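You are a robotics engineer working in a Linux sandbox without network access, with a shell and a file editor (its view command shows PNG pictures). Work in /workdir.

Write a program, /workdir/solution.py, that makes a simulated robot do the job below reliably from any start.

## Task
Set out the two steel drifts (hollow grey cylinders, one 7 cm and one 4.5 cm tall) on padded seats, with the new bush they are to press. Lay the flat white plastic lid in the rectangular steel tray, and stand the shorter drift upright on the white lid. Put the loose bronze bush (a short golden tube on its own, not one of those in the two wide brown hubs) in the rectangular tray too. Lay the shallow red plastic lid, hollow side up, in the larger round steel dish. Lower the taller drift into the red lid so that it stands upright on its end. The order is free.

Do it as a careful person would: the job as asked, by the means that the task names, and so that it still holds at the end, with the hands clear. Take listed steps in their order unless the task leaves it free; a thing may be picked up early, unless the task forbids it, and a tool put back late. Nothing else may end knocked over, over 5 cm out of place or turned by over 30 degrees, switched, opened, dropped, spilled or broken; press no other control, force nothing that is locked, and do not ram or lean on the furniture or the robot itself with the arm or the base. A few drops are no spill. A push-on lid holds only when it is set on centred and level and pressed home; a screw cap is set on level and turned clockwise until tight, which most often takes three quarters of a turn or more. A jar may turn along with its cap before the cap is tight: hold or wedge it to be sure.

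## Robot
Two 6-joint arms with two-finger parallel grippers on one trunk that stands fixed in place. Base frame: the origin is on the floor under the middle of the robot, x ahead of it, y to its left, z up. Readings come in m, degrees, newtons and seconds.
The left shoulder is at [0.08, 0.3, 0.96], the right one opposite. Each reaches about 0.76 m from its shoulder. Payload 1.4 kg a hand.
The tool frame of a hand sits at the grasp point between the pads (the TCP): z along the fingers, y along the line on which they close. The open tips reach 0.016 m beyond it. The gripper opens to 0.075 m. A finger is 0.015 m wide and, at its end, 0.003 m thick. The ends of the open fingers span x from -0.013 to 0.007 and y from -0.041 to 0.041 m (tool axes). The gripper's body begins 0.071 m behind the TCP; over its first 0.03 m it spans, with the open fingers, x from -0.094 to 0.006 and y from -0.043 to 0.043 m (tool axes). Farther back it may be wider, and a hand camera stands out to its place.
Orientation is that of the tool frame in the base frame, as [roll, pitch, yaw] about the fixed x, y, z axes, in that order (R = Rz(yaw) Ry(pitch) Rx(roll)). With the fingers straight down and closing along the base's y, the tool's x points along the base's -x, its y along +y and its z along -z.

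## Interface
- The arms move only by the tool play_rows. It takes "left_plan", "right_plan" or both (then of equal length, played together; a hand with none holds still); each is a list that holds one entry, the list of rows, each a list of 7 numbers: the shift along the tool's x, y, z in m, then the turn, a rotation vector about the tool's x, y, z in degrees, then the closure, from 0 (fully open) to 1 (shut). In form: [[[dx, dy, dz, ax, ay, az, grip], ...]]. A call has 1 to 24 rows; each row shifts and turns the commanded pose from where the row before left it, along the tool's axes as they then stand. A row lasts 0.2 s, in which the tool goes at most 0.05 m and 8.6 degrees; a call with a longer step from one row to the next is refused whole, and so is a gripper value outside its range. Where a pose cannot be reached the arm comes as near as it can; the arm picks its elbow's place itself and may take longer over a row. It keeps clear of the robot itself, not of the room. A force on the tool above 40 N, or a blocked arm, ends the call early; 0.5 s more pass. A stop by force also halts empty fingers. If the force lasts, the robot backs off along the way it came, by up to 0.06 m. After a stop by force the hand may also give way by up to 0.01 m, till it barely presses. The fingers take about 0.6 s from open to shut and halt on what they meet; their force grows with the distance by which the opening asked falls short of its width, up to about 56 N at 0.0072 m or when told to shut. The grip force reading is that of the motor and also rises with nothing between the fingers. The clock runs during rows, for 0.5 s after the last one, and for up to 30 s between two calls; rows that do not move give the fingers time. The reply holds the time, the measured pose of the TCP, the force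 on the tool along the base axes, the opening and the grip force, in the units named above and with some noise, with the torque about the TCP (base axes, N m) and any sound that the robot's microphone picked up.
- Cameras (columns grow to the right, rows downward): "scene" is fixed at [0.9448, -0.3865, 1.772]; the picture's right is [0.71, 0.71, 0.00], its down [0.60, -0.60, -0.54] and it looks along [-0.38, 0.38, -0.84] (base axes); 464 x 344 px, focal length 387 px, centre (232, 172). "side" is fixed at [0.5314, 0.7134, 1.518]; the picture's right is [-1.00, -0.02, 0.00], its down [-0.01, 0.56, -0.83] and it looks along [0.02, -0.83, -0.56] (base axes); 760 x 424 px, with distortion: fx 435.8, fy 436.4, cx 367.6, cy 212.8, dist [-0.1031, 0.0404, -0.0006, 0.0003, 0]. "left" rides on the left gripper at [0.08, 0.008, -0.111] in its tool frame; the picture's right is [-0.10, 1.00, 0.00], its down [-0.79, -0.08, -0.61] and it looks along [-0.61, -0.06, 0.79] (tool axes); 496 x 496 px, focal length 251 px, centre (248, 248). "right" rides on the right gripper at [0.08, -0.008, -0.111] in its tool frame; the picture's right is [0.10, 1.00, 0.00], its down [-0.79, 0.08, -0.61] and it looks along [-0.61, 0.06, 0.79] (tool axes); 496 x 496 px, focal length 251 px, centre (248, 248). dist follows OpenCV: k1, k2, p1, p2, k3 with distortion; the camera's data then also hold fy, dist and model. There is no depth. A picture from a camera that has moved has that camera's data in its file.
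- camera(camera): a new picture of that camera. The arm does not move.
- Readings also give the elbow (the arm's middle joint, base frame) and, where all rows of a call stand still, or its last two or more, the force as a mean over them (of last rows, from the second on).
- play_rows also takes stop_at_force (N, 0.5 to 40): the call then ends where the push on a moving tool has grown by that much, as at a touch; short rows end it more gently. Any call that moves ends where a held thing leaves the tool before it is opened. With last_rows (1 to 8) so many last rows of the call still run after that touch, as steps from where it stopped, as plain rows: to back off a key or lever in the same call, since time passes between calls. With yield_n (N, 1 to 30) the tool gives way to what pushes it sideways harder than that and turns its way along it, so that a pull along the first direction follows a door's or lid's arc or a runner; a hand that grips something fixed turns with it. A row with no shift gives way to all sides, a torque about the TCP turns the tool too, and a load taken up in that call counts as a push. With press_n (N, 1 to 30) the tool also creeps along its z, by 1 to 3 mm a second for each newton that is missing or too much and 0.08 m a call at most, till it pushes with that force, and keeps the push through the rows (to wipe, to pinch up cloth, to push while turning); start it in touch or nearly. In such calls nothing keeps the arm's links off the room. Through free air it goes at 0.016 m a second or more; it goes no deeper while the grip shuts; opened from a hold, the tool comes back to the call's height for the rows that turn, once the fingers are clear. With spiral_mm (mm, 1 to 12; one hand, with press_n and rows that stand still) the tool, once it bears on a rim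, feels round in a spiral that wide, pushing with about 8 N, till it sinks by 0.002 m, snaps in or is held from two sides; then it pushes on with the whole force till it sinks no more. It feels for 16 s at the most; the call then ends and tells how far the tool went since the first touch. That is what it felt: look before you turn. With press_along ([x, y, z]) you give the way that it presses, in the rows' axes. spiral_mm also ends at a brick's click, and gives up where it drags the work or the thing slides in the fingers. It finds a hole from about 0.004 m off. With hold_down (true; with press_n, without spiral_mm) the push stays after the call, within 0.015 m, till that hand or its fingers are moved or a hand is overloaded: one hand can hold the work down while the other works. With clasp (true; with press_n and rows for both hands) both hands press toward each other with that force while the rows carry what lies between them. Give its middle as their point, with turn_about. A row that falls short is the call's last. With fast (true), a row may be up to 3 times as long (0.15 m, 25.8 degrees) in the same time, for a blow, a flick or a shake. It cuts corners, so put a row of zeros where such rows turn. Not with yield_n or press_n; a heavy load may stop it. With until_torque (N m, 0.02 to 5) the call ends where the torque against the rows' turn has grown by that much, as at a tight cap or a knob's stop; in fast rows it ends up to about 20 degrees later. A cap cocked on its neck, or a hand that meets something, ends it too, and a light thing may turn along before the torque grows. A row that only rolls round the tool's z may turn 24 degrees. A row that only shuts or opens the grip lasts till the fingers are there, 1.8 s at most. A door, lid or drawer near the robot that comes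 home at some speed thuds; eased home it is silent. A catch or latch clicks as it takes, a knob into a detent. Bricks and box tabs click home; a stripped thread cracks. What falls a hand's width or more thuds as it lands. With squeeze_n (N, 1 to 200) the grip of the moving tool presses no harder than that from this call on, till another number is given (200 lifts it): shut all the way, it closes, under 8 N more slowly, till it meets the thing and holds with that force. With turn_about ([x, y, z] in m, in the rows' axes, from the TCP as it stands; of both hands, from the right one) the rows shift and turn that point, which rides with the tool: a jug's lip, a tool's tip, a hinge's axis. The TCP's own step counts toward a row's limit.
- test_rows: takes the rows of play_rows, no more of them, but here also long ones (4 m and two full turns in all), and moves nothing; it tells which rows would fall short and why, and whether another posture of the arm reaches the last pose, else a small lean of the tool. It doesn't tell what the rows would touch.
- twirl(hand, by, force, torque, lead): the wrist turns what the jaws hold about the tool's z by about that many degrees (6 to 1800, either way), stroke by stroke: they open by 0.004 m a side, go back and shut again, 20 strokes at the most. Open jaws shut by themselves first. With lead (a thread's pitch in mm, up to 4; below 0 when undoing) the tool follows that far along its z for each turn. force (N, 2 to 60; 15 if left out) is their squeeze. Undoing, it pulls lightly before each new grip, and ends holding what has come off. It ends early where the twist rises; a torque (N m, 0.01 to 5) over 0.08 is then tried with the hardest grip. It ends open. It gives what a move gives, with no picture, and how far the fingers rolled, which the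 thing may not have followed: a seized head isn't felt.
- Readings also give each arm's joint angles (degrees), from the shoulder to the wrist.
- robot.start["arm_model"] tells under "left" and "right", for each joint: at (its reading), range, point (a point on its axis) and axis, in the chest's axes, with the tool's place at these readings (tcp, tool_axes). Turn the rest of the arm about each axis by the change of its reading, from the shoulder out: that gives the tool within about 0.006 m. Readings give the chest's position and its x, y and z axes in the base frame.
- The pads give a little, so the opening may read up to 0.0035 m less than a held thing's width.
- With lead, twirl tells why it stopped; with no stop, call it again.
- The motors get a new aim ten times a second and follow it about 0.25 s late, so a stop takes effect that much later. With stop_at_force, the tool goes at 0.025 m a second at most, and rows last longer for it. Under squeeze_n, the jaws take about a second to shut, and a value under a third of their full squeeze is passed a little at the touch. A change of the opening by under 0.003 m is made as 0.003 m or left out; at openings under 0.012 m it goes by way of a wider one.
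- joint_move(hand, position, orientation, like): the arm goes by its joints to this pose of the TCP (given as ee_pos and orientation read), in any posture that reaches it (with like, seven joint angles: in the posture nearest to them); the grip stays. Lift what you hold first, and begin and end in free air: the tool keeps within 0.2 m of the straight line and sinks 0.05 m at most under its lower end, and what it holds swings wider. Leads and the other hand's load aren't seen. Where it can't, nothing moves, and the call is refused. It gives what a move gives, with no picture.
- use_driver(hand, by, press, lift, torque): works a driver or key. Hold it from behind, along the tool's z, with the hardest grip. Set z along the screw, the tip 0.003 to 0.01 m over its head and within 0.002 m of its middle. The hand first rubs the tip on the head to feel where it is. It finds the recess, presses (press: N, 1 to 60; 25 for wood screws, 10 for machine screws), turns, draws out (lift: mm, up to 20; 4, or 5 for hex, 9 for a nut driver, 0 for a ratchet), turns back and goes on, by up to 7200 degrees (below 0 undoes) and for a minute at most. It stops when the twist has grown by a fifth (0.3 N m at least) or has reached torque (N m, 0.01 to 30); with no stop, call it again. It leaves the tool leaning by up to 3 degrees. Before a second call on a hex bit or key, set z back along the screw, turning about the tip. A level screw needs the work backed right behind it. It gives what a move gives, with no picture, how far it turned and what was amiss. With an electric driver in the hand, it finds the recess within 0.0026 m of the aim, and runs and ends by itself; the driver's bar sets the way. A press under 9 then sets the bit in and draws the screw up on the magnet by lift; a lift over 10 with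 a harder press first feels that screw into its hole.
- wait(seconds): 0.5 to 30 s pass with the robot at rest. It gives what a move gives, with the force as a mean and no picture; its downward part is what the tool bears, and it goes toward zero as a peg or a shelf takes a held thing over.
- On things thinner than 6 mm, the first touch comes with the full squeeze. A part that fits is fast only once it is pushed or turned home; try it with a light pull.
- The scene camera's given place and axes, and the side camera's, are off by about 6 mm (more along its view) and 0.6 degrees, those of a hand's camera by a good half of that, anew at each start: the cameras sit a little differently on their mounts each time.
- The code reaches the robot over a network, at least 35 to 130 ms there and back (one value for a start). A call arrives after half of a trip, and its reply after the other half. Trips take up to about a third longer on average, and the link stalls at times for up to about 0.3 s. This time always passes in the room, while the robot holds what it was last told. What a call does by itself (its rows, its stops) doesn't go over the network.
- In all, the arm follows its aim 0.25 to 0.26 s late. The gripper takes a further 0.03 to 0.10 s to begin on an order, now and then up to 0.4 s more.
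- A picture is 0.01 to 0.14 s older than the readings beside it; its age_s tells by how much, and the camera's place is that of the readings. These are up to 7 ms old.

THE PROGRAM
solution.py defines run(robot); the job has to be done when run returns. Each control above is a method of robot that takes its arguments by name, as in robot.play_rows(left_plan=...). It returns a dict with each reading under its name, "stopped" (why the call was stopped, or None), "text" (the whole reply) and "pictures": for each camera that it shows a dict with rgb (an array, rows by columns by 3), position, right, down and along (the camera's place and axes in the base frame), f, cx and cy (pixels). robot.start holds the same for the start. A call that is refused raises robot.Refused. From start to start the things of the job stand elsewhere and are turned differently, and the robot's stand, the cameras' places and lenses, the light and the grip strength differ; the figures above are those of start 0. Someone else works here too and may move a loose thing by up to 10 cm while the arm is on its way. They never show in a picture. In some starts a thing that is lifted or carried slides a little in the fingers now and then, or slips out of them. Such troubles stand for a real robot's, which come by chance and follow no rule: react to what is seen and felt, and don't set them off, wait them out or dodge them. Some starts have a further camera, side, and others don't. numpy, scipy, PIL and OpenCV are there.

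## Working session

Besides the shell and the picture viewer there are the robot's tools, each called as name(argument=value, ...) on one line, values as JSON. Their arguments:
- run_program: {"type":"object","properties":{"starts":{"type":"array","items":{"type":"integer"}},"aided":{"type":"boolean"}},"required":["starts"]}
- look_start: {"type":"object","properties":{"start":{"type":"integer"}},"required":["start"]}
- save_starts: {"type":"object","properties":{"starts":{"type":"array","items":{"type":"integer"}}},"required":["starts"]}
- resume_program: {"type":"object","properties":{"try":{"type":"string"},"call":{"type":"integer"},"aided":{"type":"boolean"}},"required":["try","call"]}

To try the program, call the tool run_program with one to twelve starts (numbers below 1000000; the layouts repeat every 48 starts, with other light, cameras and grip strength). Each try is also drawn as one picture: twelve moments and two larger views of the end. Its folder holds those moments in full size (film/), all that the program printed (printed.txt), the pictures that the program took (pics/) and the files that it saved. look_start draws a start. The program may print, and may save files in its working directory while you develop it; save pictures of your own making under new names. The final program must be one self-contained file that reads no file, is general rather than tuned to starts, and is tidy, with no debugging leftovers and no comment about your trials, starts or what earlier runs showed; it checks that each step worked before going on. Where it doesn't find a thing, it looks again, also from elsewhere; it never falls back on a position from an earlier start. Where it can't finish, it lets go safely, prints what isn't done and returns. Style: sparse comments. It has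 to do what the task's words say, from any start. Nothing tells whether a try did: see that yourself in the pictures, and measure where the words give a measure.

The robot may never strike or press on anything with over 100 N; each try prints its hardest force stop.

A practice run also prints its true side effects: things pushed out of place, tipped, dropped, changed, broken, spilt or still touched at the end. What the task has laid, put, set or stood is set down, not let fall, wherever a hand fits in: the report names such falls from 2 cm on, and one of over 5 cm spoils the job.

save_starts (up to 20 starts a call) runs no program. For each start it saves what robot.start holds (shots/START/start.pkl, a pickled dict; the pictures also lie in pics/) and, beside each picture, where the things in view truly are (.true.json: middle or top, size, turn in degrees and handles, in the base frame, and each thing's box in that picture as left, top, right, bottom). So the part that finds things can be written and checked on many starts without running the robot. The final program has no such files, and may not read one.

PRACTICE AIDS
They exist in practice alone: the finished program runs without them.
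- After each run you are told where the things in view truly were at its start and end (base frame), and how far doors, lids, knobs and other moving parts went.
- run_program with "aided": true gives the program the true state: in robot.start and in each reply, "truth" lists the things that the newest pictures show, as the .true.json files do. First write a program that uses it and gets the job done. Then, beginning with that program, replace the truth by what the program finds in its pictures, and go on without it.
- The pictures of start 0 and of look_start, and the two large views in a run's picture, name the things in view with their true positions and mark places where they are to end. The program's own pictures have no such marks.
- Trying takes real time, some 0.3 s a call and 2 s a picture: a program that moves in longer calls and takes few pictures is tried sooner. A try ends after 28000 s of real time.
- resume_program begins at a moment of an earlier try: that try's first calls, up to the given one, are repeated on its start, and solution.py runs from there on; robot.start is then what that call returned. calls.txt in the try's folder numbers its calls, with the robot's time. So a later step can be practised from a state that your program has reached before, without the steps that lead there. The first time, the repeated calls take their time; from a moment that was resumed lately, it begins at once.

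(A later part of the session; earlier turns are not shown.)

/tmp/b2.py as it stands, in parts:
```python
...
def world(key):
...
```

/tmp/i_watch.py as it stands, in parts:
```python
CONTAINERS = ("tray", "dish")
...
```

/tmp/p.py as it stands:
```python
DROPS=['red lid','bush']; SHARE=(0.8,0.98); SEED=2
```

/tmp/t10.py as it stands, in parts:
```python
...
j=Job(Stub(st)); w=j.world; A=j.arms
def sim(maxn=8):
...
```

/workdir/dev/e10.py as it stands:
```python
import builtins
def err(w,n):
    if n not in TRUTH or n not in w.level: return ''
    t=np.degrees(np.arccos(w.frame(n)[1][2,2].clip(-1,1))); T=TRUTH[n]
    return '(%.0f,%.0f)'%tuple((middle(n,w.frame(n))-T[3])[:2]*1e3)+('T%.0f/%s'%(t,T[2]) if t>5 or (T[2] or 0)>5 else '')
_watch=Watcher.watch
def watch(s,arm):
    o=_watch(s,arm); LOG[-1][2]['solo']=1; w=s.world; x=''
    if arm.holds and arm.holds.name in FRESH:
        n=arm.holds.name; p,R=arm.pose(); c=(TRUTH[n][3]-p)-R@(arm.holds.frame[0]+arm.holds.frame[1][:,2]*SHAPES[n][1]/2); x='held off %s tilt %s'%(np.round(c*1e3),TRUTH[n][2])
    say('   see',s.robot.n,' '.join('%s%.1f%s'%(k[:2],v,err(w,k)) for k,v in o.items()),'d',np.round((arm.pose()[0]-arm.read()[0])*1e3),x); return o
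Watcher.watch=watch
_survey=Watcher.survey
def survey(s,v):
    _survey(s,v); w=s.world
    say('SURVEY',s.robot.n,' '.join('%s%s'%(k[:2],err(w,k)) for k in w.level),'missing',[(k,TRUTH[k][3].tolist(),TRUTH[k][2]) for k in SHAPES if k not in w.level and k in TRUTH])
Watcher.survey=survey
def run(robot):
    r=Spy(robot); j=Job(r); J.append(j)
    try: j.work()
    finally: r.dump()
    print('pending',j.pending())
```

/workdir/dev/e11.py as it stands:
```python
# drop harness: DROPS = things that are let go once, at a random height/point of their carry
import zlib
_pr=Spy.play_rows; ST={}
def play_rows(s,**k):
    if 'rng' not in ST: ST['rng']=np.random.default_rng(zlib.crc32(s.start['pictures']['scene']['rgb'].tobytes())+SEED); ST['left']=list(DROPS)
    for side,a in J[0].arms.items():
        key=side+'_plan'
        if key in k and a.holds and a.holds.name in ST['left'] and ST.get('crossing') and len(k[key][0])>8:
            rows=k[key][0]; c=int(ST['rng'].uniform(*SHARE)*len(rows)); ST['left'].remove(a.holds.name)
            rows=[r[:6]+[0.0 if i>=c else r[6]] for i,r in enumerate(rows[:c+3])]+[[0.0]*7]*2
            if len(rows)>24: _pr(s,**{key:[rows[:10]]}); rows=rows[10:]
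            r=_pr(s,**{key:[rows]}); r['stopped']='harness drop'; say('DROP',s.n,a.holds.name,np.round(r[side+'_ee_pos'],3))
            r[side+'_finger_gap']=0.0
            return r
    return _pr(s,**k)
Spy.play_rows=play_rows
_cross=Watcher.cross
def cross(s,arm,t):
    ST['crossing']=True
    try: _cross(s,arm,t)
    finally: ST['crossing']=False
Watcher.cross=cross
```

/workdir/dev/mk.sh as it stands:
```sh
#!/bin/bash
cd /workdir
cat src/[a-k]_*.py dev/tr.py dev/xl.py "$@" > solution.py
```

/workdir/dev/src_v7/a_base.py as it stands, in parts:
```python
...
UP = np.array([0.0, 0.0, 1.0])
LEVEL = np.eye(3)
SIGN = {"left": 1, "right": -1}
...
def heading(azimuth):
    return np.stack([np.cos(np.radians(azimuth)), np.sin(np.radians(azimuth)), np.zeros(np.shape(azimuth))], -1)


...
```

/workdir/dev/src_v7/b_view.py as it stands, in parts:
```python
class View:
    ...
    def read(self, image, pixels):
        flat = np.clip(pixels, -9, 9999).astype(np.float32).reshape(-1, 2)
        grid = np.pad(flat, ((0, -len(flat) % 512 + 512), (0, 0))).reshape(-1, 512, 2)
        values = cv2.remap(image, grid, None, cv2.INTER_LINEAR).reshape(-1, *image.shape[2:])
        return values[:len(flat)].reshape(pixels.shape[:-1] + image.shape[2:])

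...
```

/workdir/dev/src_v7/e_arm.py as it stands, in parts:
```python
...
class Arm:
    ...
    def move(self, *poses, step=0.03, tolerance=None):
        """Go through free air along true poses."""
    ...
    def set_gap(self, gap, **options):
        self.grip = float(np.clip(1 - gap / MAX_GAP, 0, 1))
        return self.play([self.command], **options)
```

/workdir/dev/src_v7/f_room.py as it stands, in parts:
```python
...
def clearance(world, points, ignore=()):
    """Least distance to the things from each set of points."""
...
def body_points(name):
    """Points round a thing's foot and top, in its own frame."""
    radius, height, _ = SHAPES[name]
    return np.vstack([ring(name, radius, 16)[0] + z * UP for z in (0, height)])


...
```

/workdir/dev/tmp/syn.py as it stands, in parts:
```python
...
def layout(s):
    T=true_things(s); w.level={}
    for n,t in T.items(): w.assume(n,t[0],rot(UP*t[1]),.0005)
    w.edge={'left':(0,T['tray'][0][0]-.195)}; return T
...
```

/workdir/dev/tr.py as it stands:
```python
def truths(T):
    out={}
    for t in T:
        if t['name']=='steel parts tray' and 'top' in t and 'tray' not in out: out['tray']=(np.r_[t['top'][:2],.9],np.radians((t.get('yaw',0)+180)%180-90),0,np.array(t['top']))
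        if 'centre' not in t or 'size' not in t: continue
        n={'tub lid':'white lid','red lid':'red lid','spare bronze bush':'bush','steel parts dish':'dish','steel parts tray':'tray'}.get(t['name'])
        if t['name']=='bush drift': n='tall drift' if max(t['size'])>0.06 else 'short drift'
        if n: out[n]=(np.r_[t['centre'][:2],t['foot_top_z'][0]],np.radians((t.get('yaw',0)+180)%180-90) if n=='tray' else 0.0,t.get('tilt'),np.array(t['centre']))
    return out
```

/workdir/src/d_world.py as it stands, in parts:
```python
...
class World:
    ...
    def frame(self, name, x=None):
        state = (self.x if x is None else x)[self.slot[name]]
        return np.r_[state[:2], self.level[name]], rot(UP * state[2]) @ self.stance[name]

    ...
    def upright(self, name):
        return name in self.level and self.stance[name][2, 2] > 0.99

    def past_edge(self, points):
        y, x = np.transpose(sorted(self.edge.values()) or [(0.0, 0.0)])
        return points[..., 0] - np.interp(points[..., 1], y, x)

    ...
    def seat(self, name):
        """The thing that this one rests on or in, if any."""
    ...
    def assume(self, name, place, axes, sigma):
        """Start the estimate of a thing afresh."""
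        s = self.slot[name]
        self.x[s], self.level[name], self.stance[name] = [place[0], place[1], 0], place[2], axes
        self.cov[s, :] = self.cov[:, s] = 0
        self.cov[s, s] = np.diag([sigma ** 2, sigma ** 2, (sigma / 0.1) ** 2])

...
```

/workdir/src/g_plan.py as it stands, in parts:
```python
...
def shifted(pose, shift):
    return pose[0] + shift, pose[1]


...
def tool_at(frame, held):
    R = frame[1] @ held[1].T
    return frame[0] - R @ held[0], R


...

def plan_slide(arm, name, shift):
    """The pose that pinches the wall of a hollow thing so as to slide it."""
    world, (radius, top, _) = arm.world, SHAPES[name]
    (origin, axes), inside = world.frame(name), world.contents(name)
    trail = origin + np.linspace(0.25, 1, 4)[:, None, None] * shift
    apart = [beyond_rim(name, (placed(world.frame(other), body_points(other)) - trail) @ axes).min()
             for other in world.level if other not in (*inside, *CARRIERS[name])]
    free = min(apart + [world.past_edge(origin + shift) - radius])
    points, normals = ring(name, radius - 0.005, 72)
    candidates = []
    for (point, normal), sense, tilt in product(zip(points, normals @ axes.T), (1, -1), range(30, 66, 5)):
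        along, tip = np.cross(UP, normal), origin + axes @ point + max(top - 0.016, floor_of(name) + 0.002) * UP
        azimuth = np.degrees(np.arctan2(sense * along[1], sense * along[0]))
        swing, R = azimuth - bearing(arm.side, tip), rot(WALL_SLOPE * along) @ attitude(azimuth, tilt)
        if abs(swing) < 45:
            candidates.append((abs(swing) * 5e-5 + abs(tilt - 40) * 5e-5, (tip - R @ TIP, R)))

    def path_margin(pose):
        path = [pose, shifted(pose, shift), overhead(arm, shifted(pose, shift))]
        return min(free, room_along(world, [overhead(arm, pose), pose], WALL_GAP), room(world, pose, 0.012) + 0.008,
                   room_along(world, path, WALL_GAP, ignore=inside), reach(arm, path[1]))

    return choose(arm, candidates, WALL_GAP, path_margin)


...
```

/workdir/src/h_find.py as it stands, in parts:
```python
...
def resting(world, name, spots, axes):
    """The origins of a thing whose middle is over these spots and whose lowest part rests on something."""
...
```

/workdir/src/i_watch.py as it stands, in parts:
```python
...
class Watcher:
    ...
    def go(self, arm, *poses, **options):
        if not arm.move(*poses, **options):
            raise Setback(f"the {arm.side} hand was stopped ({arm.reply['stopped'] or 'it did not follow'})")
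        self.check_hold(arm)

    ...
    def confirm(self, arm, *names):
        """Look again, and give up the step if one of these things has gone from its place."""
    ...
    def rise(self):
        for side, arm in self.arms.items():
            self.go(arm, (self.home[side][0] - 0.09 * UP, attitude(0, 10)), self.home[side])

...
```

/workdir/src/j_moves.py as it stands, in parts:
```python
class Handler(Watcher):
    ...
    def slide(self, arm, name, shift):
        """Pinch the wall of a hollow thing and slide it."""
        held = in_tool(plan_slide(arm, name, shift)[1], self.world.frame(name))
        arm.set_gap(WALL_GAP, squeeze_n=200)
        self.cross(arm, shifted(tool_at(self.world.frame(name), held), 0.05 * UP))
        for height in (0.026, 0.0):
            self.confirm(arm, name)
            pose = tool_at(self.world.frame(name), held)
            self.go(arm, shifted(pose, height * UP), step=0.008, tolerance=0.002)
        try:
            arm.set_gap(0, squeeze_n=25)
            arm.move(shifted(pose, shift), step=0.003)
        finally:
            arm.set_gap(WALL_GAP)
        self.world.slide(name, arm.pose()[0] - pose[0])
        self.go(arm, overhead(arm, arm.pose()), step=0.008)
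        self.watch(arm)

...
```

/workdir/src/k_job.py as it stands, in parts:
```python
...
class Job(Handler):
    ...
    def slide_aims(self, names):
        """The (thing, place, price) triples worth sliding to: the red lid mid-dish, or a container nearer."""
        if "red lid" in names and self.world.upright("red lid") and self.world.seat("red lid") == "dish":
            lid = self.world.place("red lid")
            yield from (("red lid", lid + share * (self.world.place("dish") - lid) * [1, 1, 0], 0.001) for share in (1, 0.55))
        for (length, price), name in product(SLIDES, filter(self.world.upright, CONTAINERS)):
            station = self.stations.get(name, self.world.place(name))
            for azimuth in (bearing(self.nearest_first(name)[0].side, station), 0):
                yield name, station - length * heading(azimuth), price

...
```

```bash
cd /workdir; python3 - <<'E'
def sub(f,a,b):
    s=open(f).read(); assert s.count(a)==1,(f,a,s.count(a)); open(f,'w').write(s.replace(a,b))
sub('src/j_moves.py','''        for height in (0.026, 0.0):
            self.confirm(arm, name)
            pose = tool_at(self.world.frame(name), held)
            self.go(arm, shifted(pose, height * UP), step=0.008, tolerance=0.002)
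        try:
            arm.set_gap(0, squeeze_n=25)
            arm.move(shifted(pose, shift), step=0.003)
''','''        for height in (0.026, 0.005):
            self.confirm(arm, name)
            pose = tool_at(self.world.frame(name), held)
            self.go(arm, shifted(pose, height * UP), step=0.008, tolerance=0.002)
        self.go(arm, pose, step=0.008)
        lift = 0 if name in CONTAINERS else 0.01 * UP
        try:
            arm.set_gap(0, squeeze_n=25)
            arm.move(shifted(pose, lift), shifted(pose, lift + shift), shifted(pose, shift), step=0.003)
''')
sub('src/k_job.py','''the red lid mid-dish, or a container nearer."""
        if "red lid" in names and self.world.upright("red lid") and self.world.seat("red lid") == "dish":
            lid = self.world.place("red lid")
            yield from (("red lid", lid + share * (self.world.place("dish") - lid) * [1, 1, 0], 0.001) for share in (1, 0.55))
''','''the red lid into the open, or a container nearer."""
        if "red lid" in names and self.world.upright("red lid"):
            yield from (("red lid", roomiest(self.world, "red lid", length), 0.001) for length in (0.015, 0.025, 0.04))
''')
sub('src/g_plan.py','''def plan_slide(arm, name, shift):
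''','''def roomiest(world, name, length):
    """The place at this distance from a thing where it would have most room round it."""
    spots = world.place(name) + length * heading(np.arange(0, 360, 15))
    gaps = clearance(world, spots[:, None] + body_points(name) + 0.002 * UP, [name])
    return spots[np.argmax(gaps - 0.05 * spots[:, 0])]


def plan_slide(arm, name, shift):
''')
sub('src/i_watch.py','''        for side, arm in self.arms.items():
            place = np.array(''','''        for side in sorted(SIGN, key=lambda side: -np.linalg.norm(self.arms[side].pose()[0] - self.home[side][0])):
            arm = self.arms[side]
            place = np.array(''')
E
cat > /tmp/t12.py <<'E'
# red lid that fell next to a container or into the tray
exec(open('/tmp/t10.py').read().split("if __name__")[0])
for s in eval(sys.argv[2])[int(sys.argv[1])::2]:
    rng=np.random.default_rng(s); T=layout(s); t0=time.time(); j.detours.clear(); n='red lid'
    tr,di=w.place('tray'),w.place('dish')
    done=(('white lid',tr+[.018,.03,0]),('bush',tr+[-.0,-.035,0]),('short drift',tr+[.01,.03,0]))
    for k,p in done: w.assume(k,resting(w,k,p.copy(),LEVEL),LEVEL,.001)
    del w.level[n]
    while True:
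        sp=di+heading(rng.uniform(60,190))*rng.uniform(.1,.125)
        o=resting(w,n,sp.copy(),LEVEL); pts=o+body_points(n)
        if clearance(w,pts+.0015*UP)>0 and w.past_edge(sp)>0.02: break
    w.assume(n,o,LEVEL,.001); j.dropped=set()
    out,ok=sim()
    print('%2d'%s,'OK ' if ok else 'BAD',tr[:2],np.round(sp-di,3)[:2],' | '.join(out),'%.0fs'%(time.time()-t0),flush=True)
E
/tmp/par.sh /tmp/t12.py "range(24)" | cut -c1-220; grep -n "^123\|^ *123" runs/040_start324/calls.txt | cut -c1-300
```

```text
 0 OK  [ 0.73 -0.18] [-0.085  0.065] SLIDE red lidl [-0.01   0.039] -0.2 | reL seat 0.8/psi52 t52 g | taL seat 9.2/psi67 t67 20s
 1 OK  [ 0.73 -0.18] [-0.074  0.099] reL seat 7.1/psi55 t55 g | taL seat 9.4/psi64 t64 3s
 2 OK  [ 0.68 -0.13] [-0.008  0.107] reL seat 2.7/psi52 t52 g | taL seat 9.8/psi55 t55 2s
 3 OK  [ 0.68 -0.13] [0.034 0.1  ] SLIDE red lidl [0.006 0.024] 4.9 | reL seat 5.9/psi52 t52 g | taL seat 9.8/psi52 t52 5s
 4 OK  [ 0.68 -0.13] [-0.113 -0.005] taL asid 7.7/psi49 t49 | reL seat 10.7/psi43 t43 g | taL seat 9.8/psi55 t55 13s
 5 OK  [ 0.68 -0.18] [-0.116  0.032] reR seat 4.7/psi73 t73 g | taL seat 9.6/psi58 t58 5s
 6 OK  [ 0.73 -0.13] [-0.07   0.083] reL seat 5.7/psi49 t49 g | taL seat 9.4/psi64 t64 1s
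 7 OK  [ 0.58 -0.13] [-0.095  0.077] reL seat 11.7/psi43 t43 g | taL seat 10.1/psi49 t49 3s
 8 OK  [ 0.68 -0.03] [-0.027  0.122] reL seat 10.0/psi49 t49 g | taL seat 10.2/psi49 t49 2s
 9 OK  [ 0.73 -0.08] [-0.106  0.013] reL seat 9.5/psi49 t49 g | taL seat 9.7/psi58 t58 4s
10 OK  [ 0.68 -0.13] [-0.105 -0.008] reL seat 4.4/psi40 t40 g | taL seat 9.8/psi55 t55 3s
11 OK  [ 0.68 -0.08] [0.026 0.109] SLIDE red lidl [0.004 0.014] 4.9 | reL seat 5.9/psi52 t52 g | taL seat 10.0/psi52 t52 5s
12 OK  [ 0.73 -0.13] [-0.006  0.124] reL seat 6.3/psi52 t52 g | taL seat 9.4/psi64 t64 1s
13 OK  [ 0.73 -0.13] [-0.12   0.016] reL seat 7.4/psi55 t55 g | taL seat 9.4/psi64 t64 3s
14 OK  [ 0.68 -0.13] [-0.091  0.068] reL seat 3.5/psi64 t64 g | taL seat 10.0/psi52 t52 3s
15 OK  [ 0.68 -0.03] [-0.104  0.06 ] reL seat 11.7/psi43 t43 g | taL seat 10.2/psi49 t49 3s
16 OK  [ 0.73 -0.18] [-0.077  0.08 ] reL seat 1.2/psi52 t52 g | taL seat 9.2/psi67 t67 2s
17 OK  [ 0.73 -0.13] [-0.074  0.081] SLIDE red lidl [-0.004  0.014] 6.1 | reL seat 7.1/psi49 t49 g | taL seat 9.7/psi58 t58 3s
18 OK  [ 0.68 -0.13] [-0.044  0.109] reL seat 10.2/psi46 t46 g | taL seat 9.8/psi55 t55 2s
19 OK  [ 0.73 -0.18] [-0.051  0.112] reL seat 1.8/psi49 t49 g | taL seat 9.2/psi67 t67 2s
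20 OK  [ 0.68 -0.18] [-0.012  0.111] reL seat 9.7/psi49 t49 g | taL seat 9.9/psi52 t52 3s
21 OK  [ 0.73 -0.18] [-0.109  0.036] SLIDE red lidl [0.    0.015] 3.6 | reL seat 5.6/psi49 t49 g | taL seat 9.3/psi64 t64 4s
22 OK  [ 0.68 -0.13] [-0.032  0.1  ] reL seat 9.6/psi46 t46 g | taL seat 10.0/psi52 t52 2s
23 OK  [ 0.68 -0.13] [-0.101  0.058] reL seat 10.7/psi43 t43 g | taL seat 9.8/psi55 t55 4s
123:123 203.5 s play_rows
```

```bash
cd /workdir; dev/mk.sh dev/e10.py dev/e11.py /tmp/p.py
```

```text
(no output)
```

run_program(starts=[327,329], aided=true)

```text
start 327: the program ran to its end; ended at 727 s after 416 calls; force stops 0; side effects: red lid was let fall 5 cm into its place; picture: runs/041_start327/film.png
truly, at the start (base frame, m): tub lid middle [0.533, -0.339, 0.902], turned -169.0 degrees; steel parts tray top [0.68, -0.18, 0.902], turned -90.0 degrees; bush drift middle [0.516, -0.09, 0.922], turned -64.0 degrees; spare bronze bush middle [0.54, -0.18, 0.91], turned -90.0 degrees; red lid middle [0.631, 0.2, 0.906], turned -98.0 degrees; dish top [0.68, 0.04, 0.914], turned -90.0 degrees; bush drift middle [0.526, 0.099, 0.935], turned -123.0 degrees; red lid top [0.631, 0.2, 0.904], turned -98.0 degrees; steel parts dish middle [0.68, 0.04, 0.921], turned -90.0 degrees
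truly, at the end (base frame, m): tub lid middle [0.672, -0.152, 0.906], turned -158.0 degrees; steel parts tray top [0.651, -0.184, 0.902], turned -90.0 degrees; bush drift middle [0.674, -0.148, 0.931], turned -74.0 degrees; spare bronze bush middle [0.651, -0.214, 0.914], turned -107.0 degrees; red lid middle [0.686, 0.039, 0.92], turned -107.0 degrees; dish top [0.679, 0.04, 0.914], turned -88.0 degrees; bush drift middle [0.683, 0.04, 0.953], turned -122.0 degrees; red lid top [0.686, 0.039, 0.918], turned -107.0 degrees; steel parts dish middle [0.679, 0.04, 0.921], turned -88.0 degrees
truly, parts that move: pliers handle turns from 0 (shut) to 24 (open) degrees: -0 at the start, -0 to -0 on the way, -0 at the end; test key slides from 0 (shut) to 2 (open) mm: -0 at the start, -0 to -0 on the way, -0 at the end; tester on key slides from 0 (shut) to 2 (open) mm: -0 at the start, -0 to -0 on the way, -0 at the end; bath heat key slides from 0 (shut) to 2 (open) mm: -0 at the start, -0 to -0 on the way, -0 at the end
Setback: the right hand was stopped (harness drop).
Setback: the left hand was stopped (harness drop).
pending []

start 329: the program ran to its end; ended at 606 s after 366 calls; force stops 0; side effects: spare bush was dropped, not set down; spare bronze bush was let fall 6 cm into its place; picture: runs/041_start329/film.png
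truly, at the start (base frame, m): tub lid middle [0.587, -0.258, 0.902], turned 94.0 degrees; steel parts tray top [0.73, -0.13, 0.902], turned -90.0 degrees; bush drift middle [0.577, -0.072, 0.922], turned -63.0 degrees; spare bronze bush middle [0.59, -0.13, 0.91], turned -90.0 degrees; red lid middle [0.732, 0.244, 0.906], turned 168.0 degrees; dish top [0.707, 0.065, 0.914], turned 86.0 degrees; bush drift middle [0.57, 0.054, 0.935], turned -113.0 degrees; red lid top [0.732, 0.244, 0.904], turned 168.0 degrees; hex key middle [0.704, -0.484, 0.902], turned -175.0 degrees; steel parts tray middle [0.73, -0.13, 0.928], turned -90.0 degrees; steel parts dish middle [0.707, 0.065, 0.921], turned 86.0 degrees
truly, at the end (base frame, m): tub lid middle [0.723, -0.103, 0.906], turned 97.0 degrees; steel parts tray top [0.706, -0.135, 0.902], turned -89.0 degrees; bush drift middle [0.73, -0.1, 0.931], turned -70.0 degrees; spare bronze bush middle [0.697, -0.167, 0.914], turned -150.0 degrees; red lid middle [0.719, 0.059, 0.92], turned -178.0 degrees; dish top [0.707, 0.065, 0.914], turned 86.0 degrees; bush drift middle [0.717, 0.059, 0.953], turned -107.0 degrees; red lid top [0.719, 0.059, 0.918], turned -178.0 degrees; steel parts tray middle [0.706, -0.135, 0.928], turned -89.0 degrees; hex key middle [0.704, -0.484, 0.902], turned -175.0 degrees; steel parts dish middle [0.707, 0.065, 0.921], turned 86.0 degrees
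truly, parts that move: pliers handle turns from 0 (shut) to 24 (open) degrees: -0 at the start, -0 to -0 on the way, -0 at the end; test key slides from 0 (shut) to 2 (open) mm: -0 at the start, -0 to -0 on the way, -0 at the end; tester on key slides from 0 (shut) to 2 (open) mm: -0 at the start, -0 to -0 on the way, -0 at the end; bath heat key slides from 0 (shut) to 2 (open) mm: -0 at the start, -0 to -0 on the way, -0 at the end; bath start key slides from 0 (shut) to 2 (open) mm: -0 at the start, -0 to -0 on the way, -0 at the end
Setback: the right hand was stopped (harness drop).
Setback: the left hand was stopped (harness drop).
pending []
```

```bash
cd /workdir; for r in 327 329; do echo == $r; grep "OPTION\|DROP\|SETBACK\|plan red\|plan bush" runs/041_start$r/out.txt | cut -c1-130 | tail -n +2; done; cp -r src/* dev/src_v7/; cat dev/tidy.sh
```

```text
== 327
#57 OPTION bush right seat_goal 0.0113 [ 0.533 -0.184  0.924] az14 t43 0.0550 0.0280
#72 plan bush seat_goal 0.0116 [ 0.667 -0.22   0.931] az-1 t43
DROP 73 bush [ 0.651 -0.216  0.994]
#73 SETBACK the right hand was stopped (harness drop)
#87 OPTION tray right () 0.0011 [-0.03  0.    0.  ]
#113 OPTION bush right aside_goal 0.0033 [ 0.609 -0.217  0.931] az0 t29 0.0497 0.0280
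#127 plan bush aside_goal 0.0114 [ 0.537 -0.3    0.921] az-1 t31
#130 plan bush aside_goal 0.0114 [ 0.537 -0.3    0.921] az-1 t31
#151 OPTION bush right seat_goal 0.0113 [ 0.539 -0.304  0.923] az-0 t49 0.0550 0.0280
#165 plan bush seat_goal 0.0110 [ 0.649 -0.221  0.93 ] az-1 t49
#167 plan bush seat_goal 0.0111 [ 0.648 -0.221  0.93 ] az-1 t49
#188 OPTION short drift right seat_goal 0.0120 [ 0.512 -0.096  0.938] az24 t49 0.0750 0.0360
#228 OPTION red lid left seat_goal 0.0087 [0.622 0.198 0.918] az-10 t49 0.0750 0.0680
#245 plan red lid seat_goal 0.0084 [0.673 0.041 0.942] az-39 t55
DROP 246 red lid [0.658 0.052 1.007]
#246 SETBACK the left hand was stopped (harness drop)
#262 OPTION red lid right () -0.0010 [ 0.0075 -0.013   0.    ]
#292 OPTION red lid left aside_goal 0.0008 [0.658 0.056 0.932] az-38 t49 0.0750 0.0680
#311 plan red lid aside_goal 0.0120 [ 0.517 -0.019  0.918] az-27 t50
#314 plan red lid aside_goal 0.0120 [ 0.521 -0.019  0.918] az-27 t50
#334 OPTION red lid left seat_goal 0.0082 [ 0.52  -0.019  0.919] az-35 t43 0.0750 0.0680
#353 plan red lid seat_goal 0.0080 [0.675 0.042 0.94 ] az-39 t55
#356 plan red lid seat_goal 0.0073 [0.674 0.042 0.94 ] az-39 t55
#377 OPTION tall drift left seat_goal 0.0096 [0.52  0.097 0.958] az-24 t58 0.0750 0.0320
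== 329
#57 OPTION bush right seat_goal 0.0076 [ 0.58  -0.134  0.923] az58 t52 0.0550 0.0280
#73 plan bush seat_goal 0.0078 [ 0.716 -0.165  0.934] az3 t55
DROP 75 bush [ 0.709 -0.165  0.995]
#75 SETBACK the right hand was stopped (harness drop)
#88 OPTION tray right () 0.0003 [-0.0291 -0.0075  0.    ]
#111 OPTION bush right aside_goal 0.0004 [ 0.671 -0.169  0.928] az4 t43 0.0550 0.0280
#132 plan bush aside_goal 0.0119 [ 0.582 -0.26   0.919] az3 t43
#134 plan bush aside_goal 0.0119 [ 0.604 -0.26   0.919] az3 t43
#153 OPTION bush right seat_goal 0.0100 [ 0.606 -0.26   0.923] az12 t49 0.0550 0.0280
#166 plan bush seat_goal 0.0107 [ 0.688 -0.17   0.931] az3 t49
#168 plan bush seat_goal 0.0107 [ 0.687 -0.17   0.931] az3 t49
#188 OPTION short drift right seat_goal 0.0114 [ 0.566 -0.074  0.936] az24 t61 0.0750 0.0360
#227 OPTION red lid left seat_goal 0.0042 [0.722 0.245 0.918] az-5 t52 0.0750 0.0680
#245 plan red lid seat_goal 0.0095 [0.694 0.068 0.942] az-20 t60
DROP 247 red lid [0.698 0.158 0.988]
#247 SETBACK the left hand was stopped (harness drop)
#260 OPTION red lid left () 0.0060 [0.    0.015 0.   ]
#286 OPTION red lid left seat_goal 0.0055 [0.695 0.188 0.918] az-35 t52 0.0750 0.0680
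#304 plan red lid seat_goal 0.0090 [0.693 0.068 0.944] az-20 t61
#307 plan red lid seat_goal 0.0090 [0.693 0.069 0.944] az-20 t61
#326 OPTION tall drift left seat_goal 0.0092 [0.56  0.058 0.956] az-26 t64 0.0750 0.0320
#!/bin/bash
cd /workdir
python3 - <<'PY'
import glob,re
s=''
for f in sorted(glob.glob('src/[a-k]_*.py')): s+=open(f).read().strip('\n')+'\n\n\n'
s=re.sub(r'    def note\(self, \*a\):\n        pass\n\n','',s)
s=''.join(l for l in s.splitlines(True) if 'self.note(' not in l and 'world.finds' not in l)
s='"""Sets out two drifts on their padded seats, with the bush that they are to press."""\n'+s.rstrip('\n')+'\n'
open('solution.py','w').write(s); compile(s,'s','exec'); print(len(s.splitlines()),'lines')
PY
```

```bash
cd /workdir; dev/tidy.sh; python3 -m pyflakes solution.py 2>&1 | head; grep -n "note\|truth\|open(" solution.py; cp solution.py dev/solution_v7_tidy.py
```

```text
2065 lines
python3.13: No module named pyflakes
```

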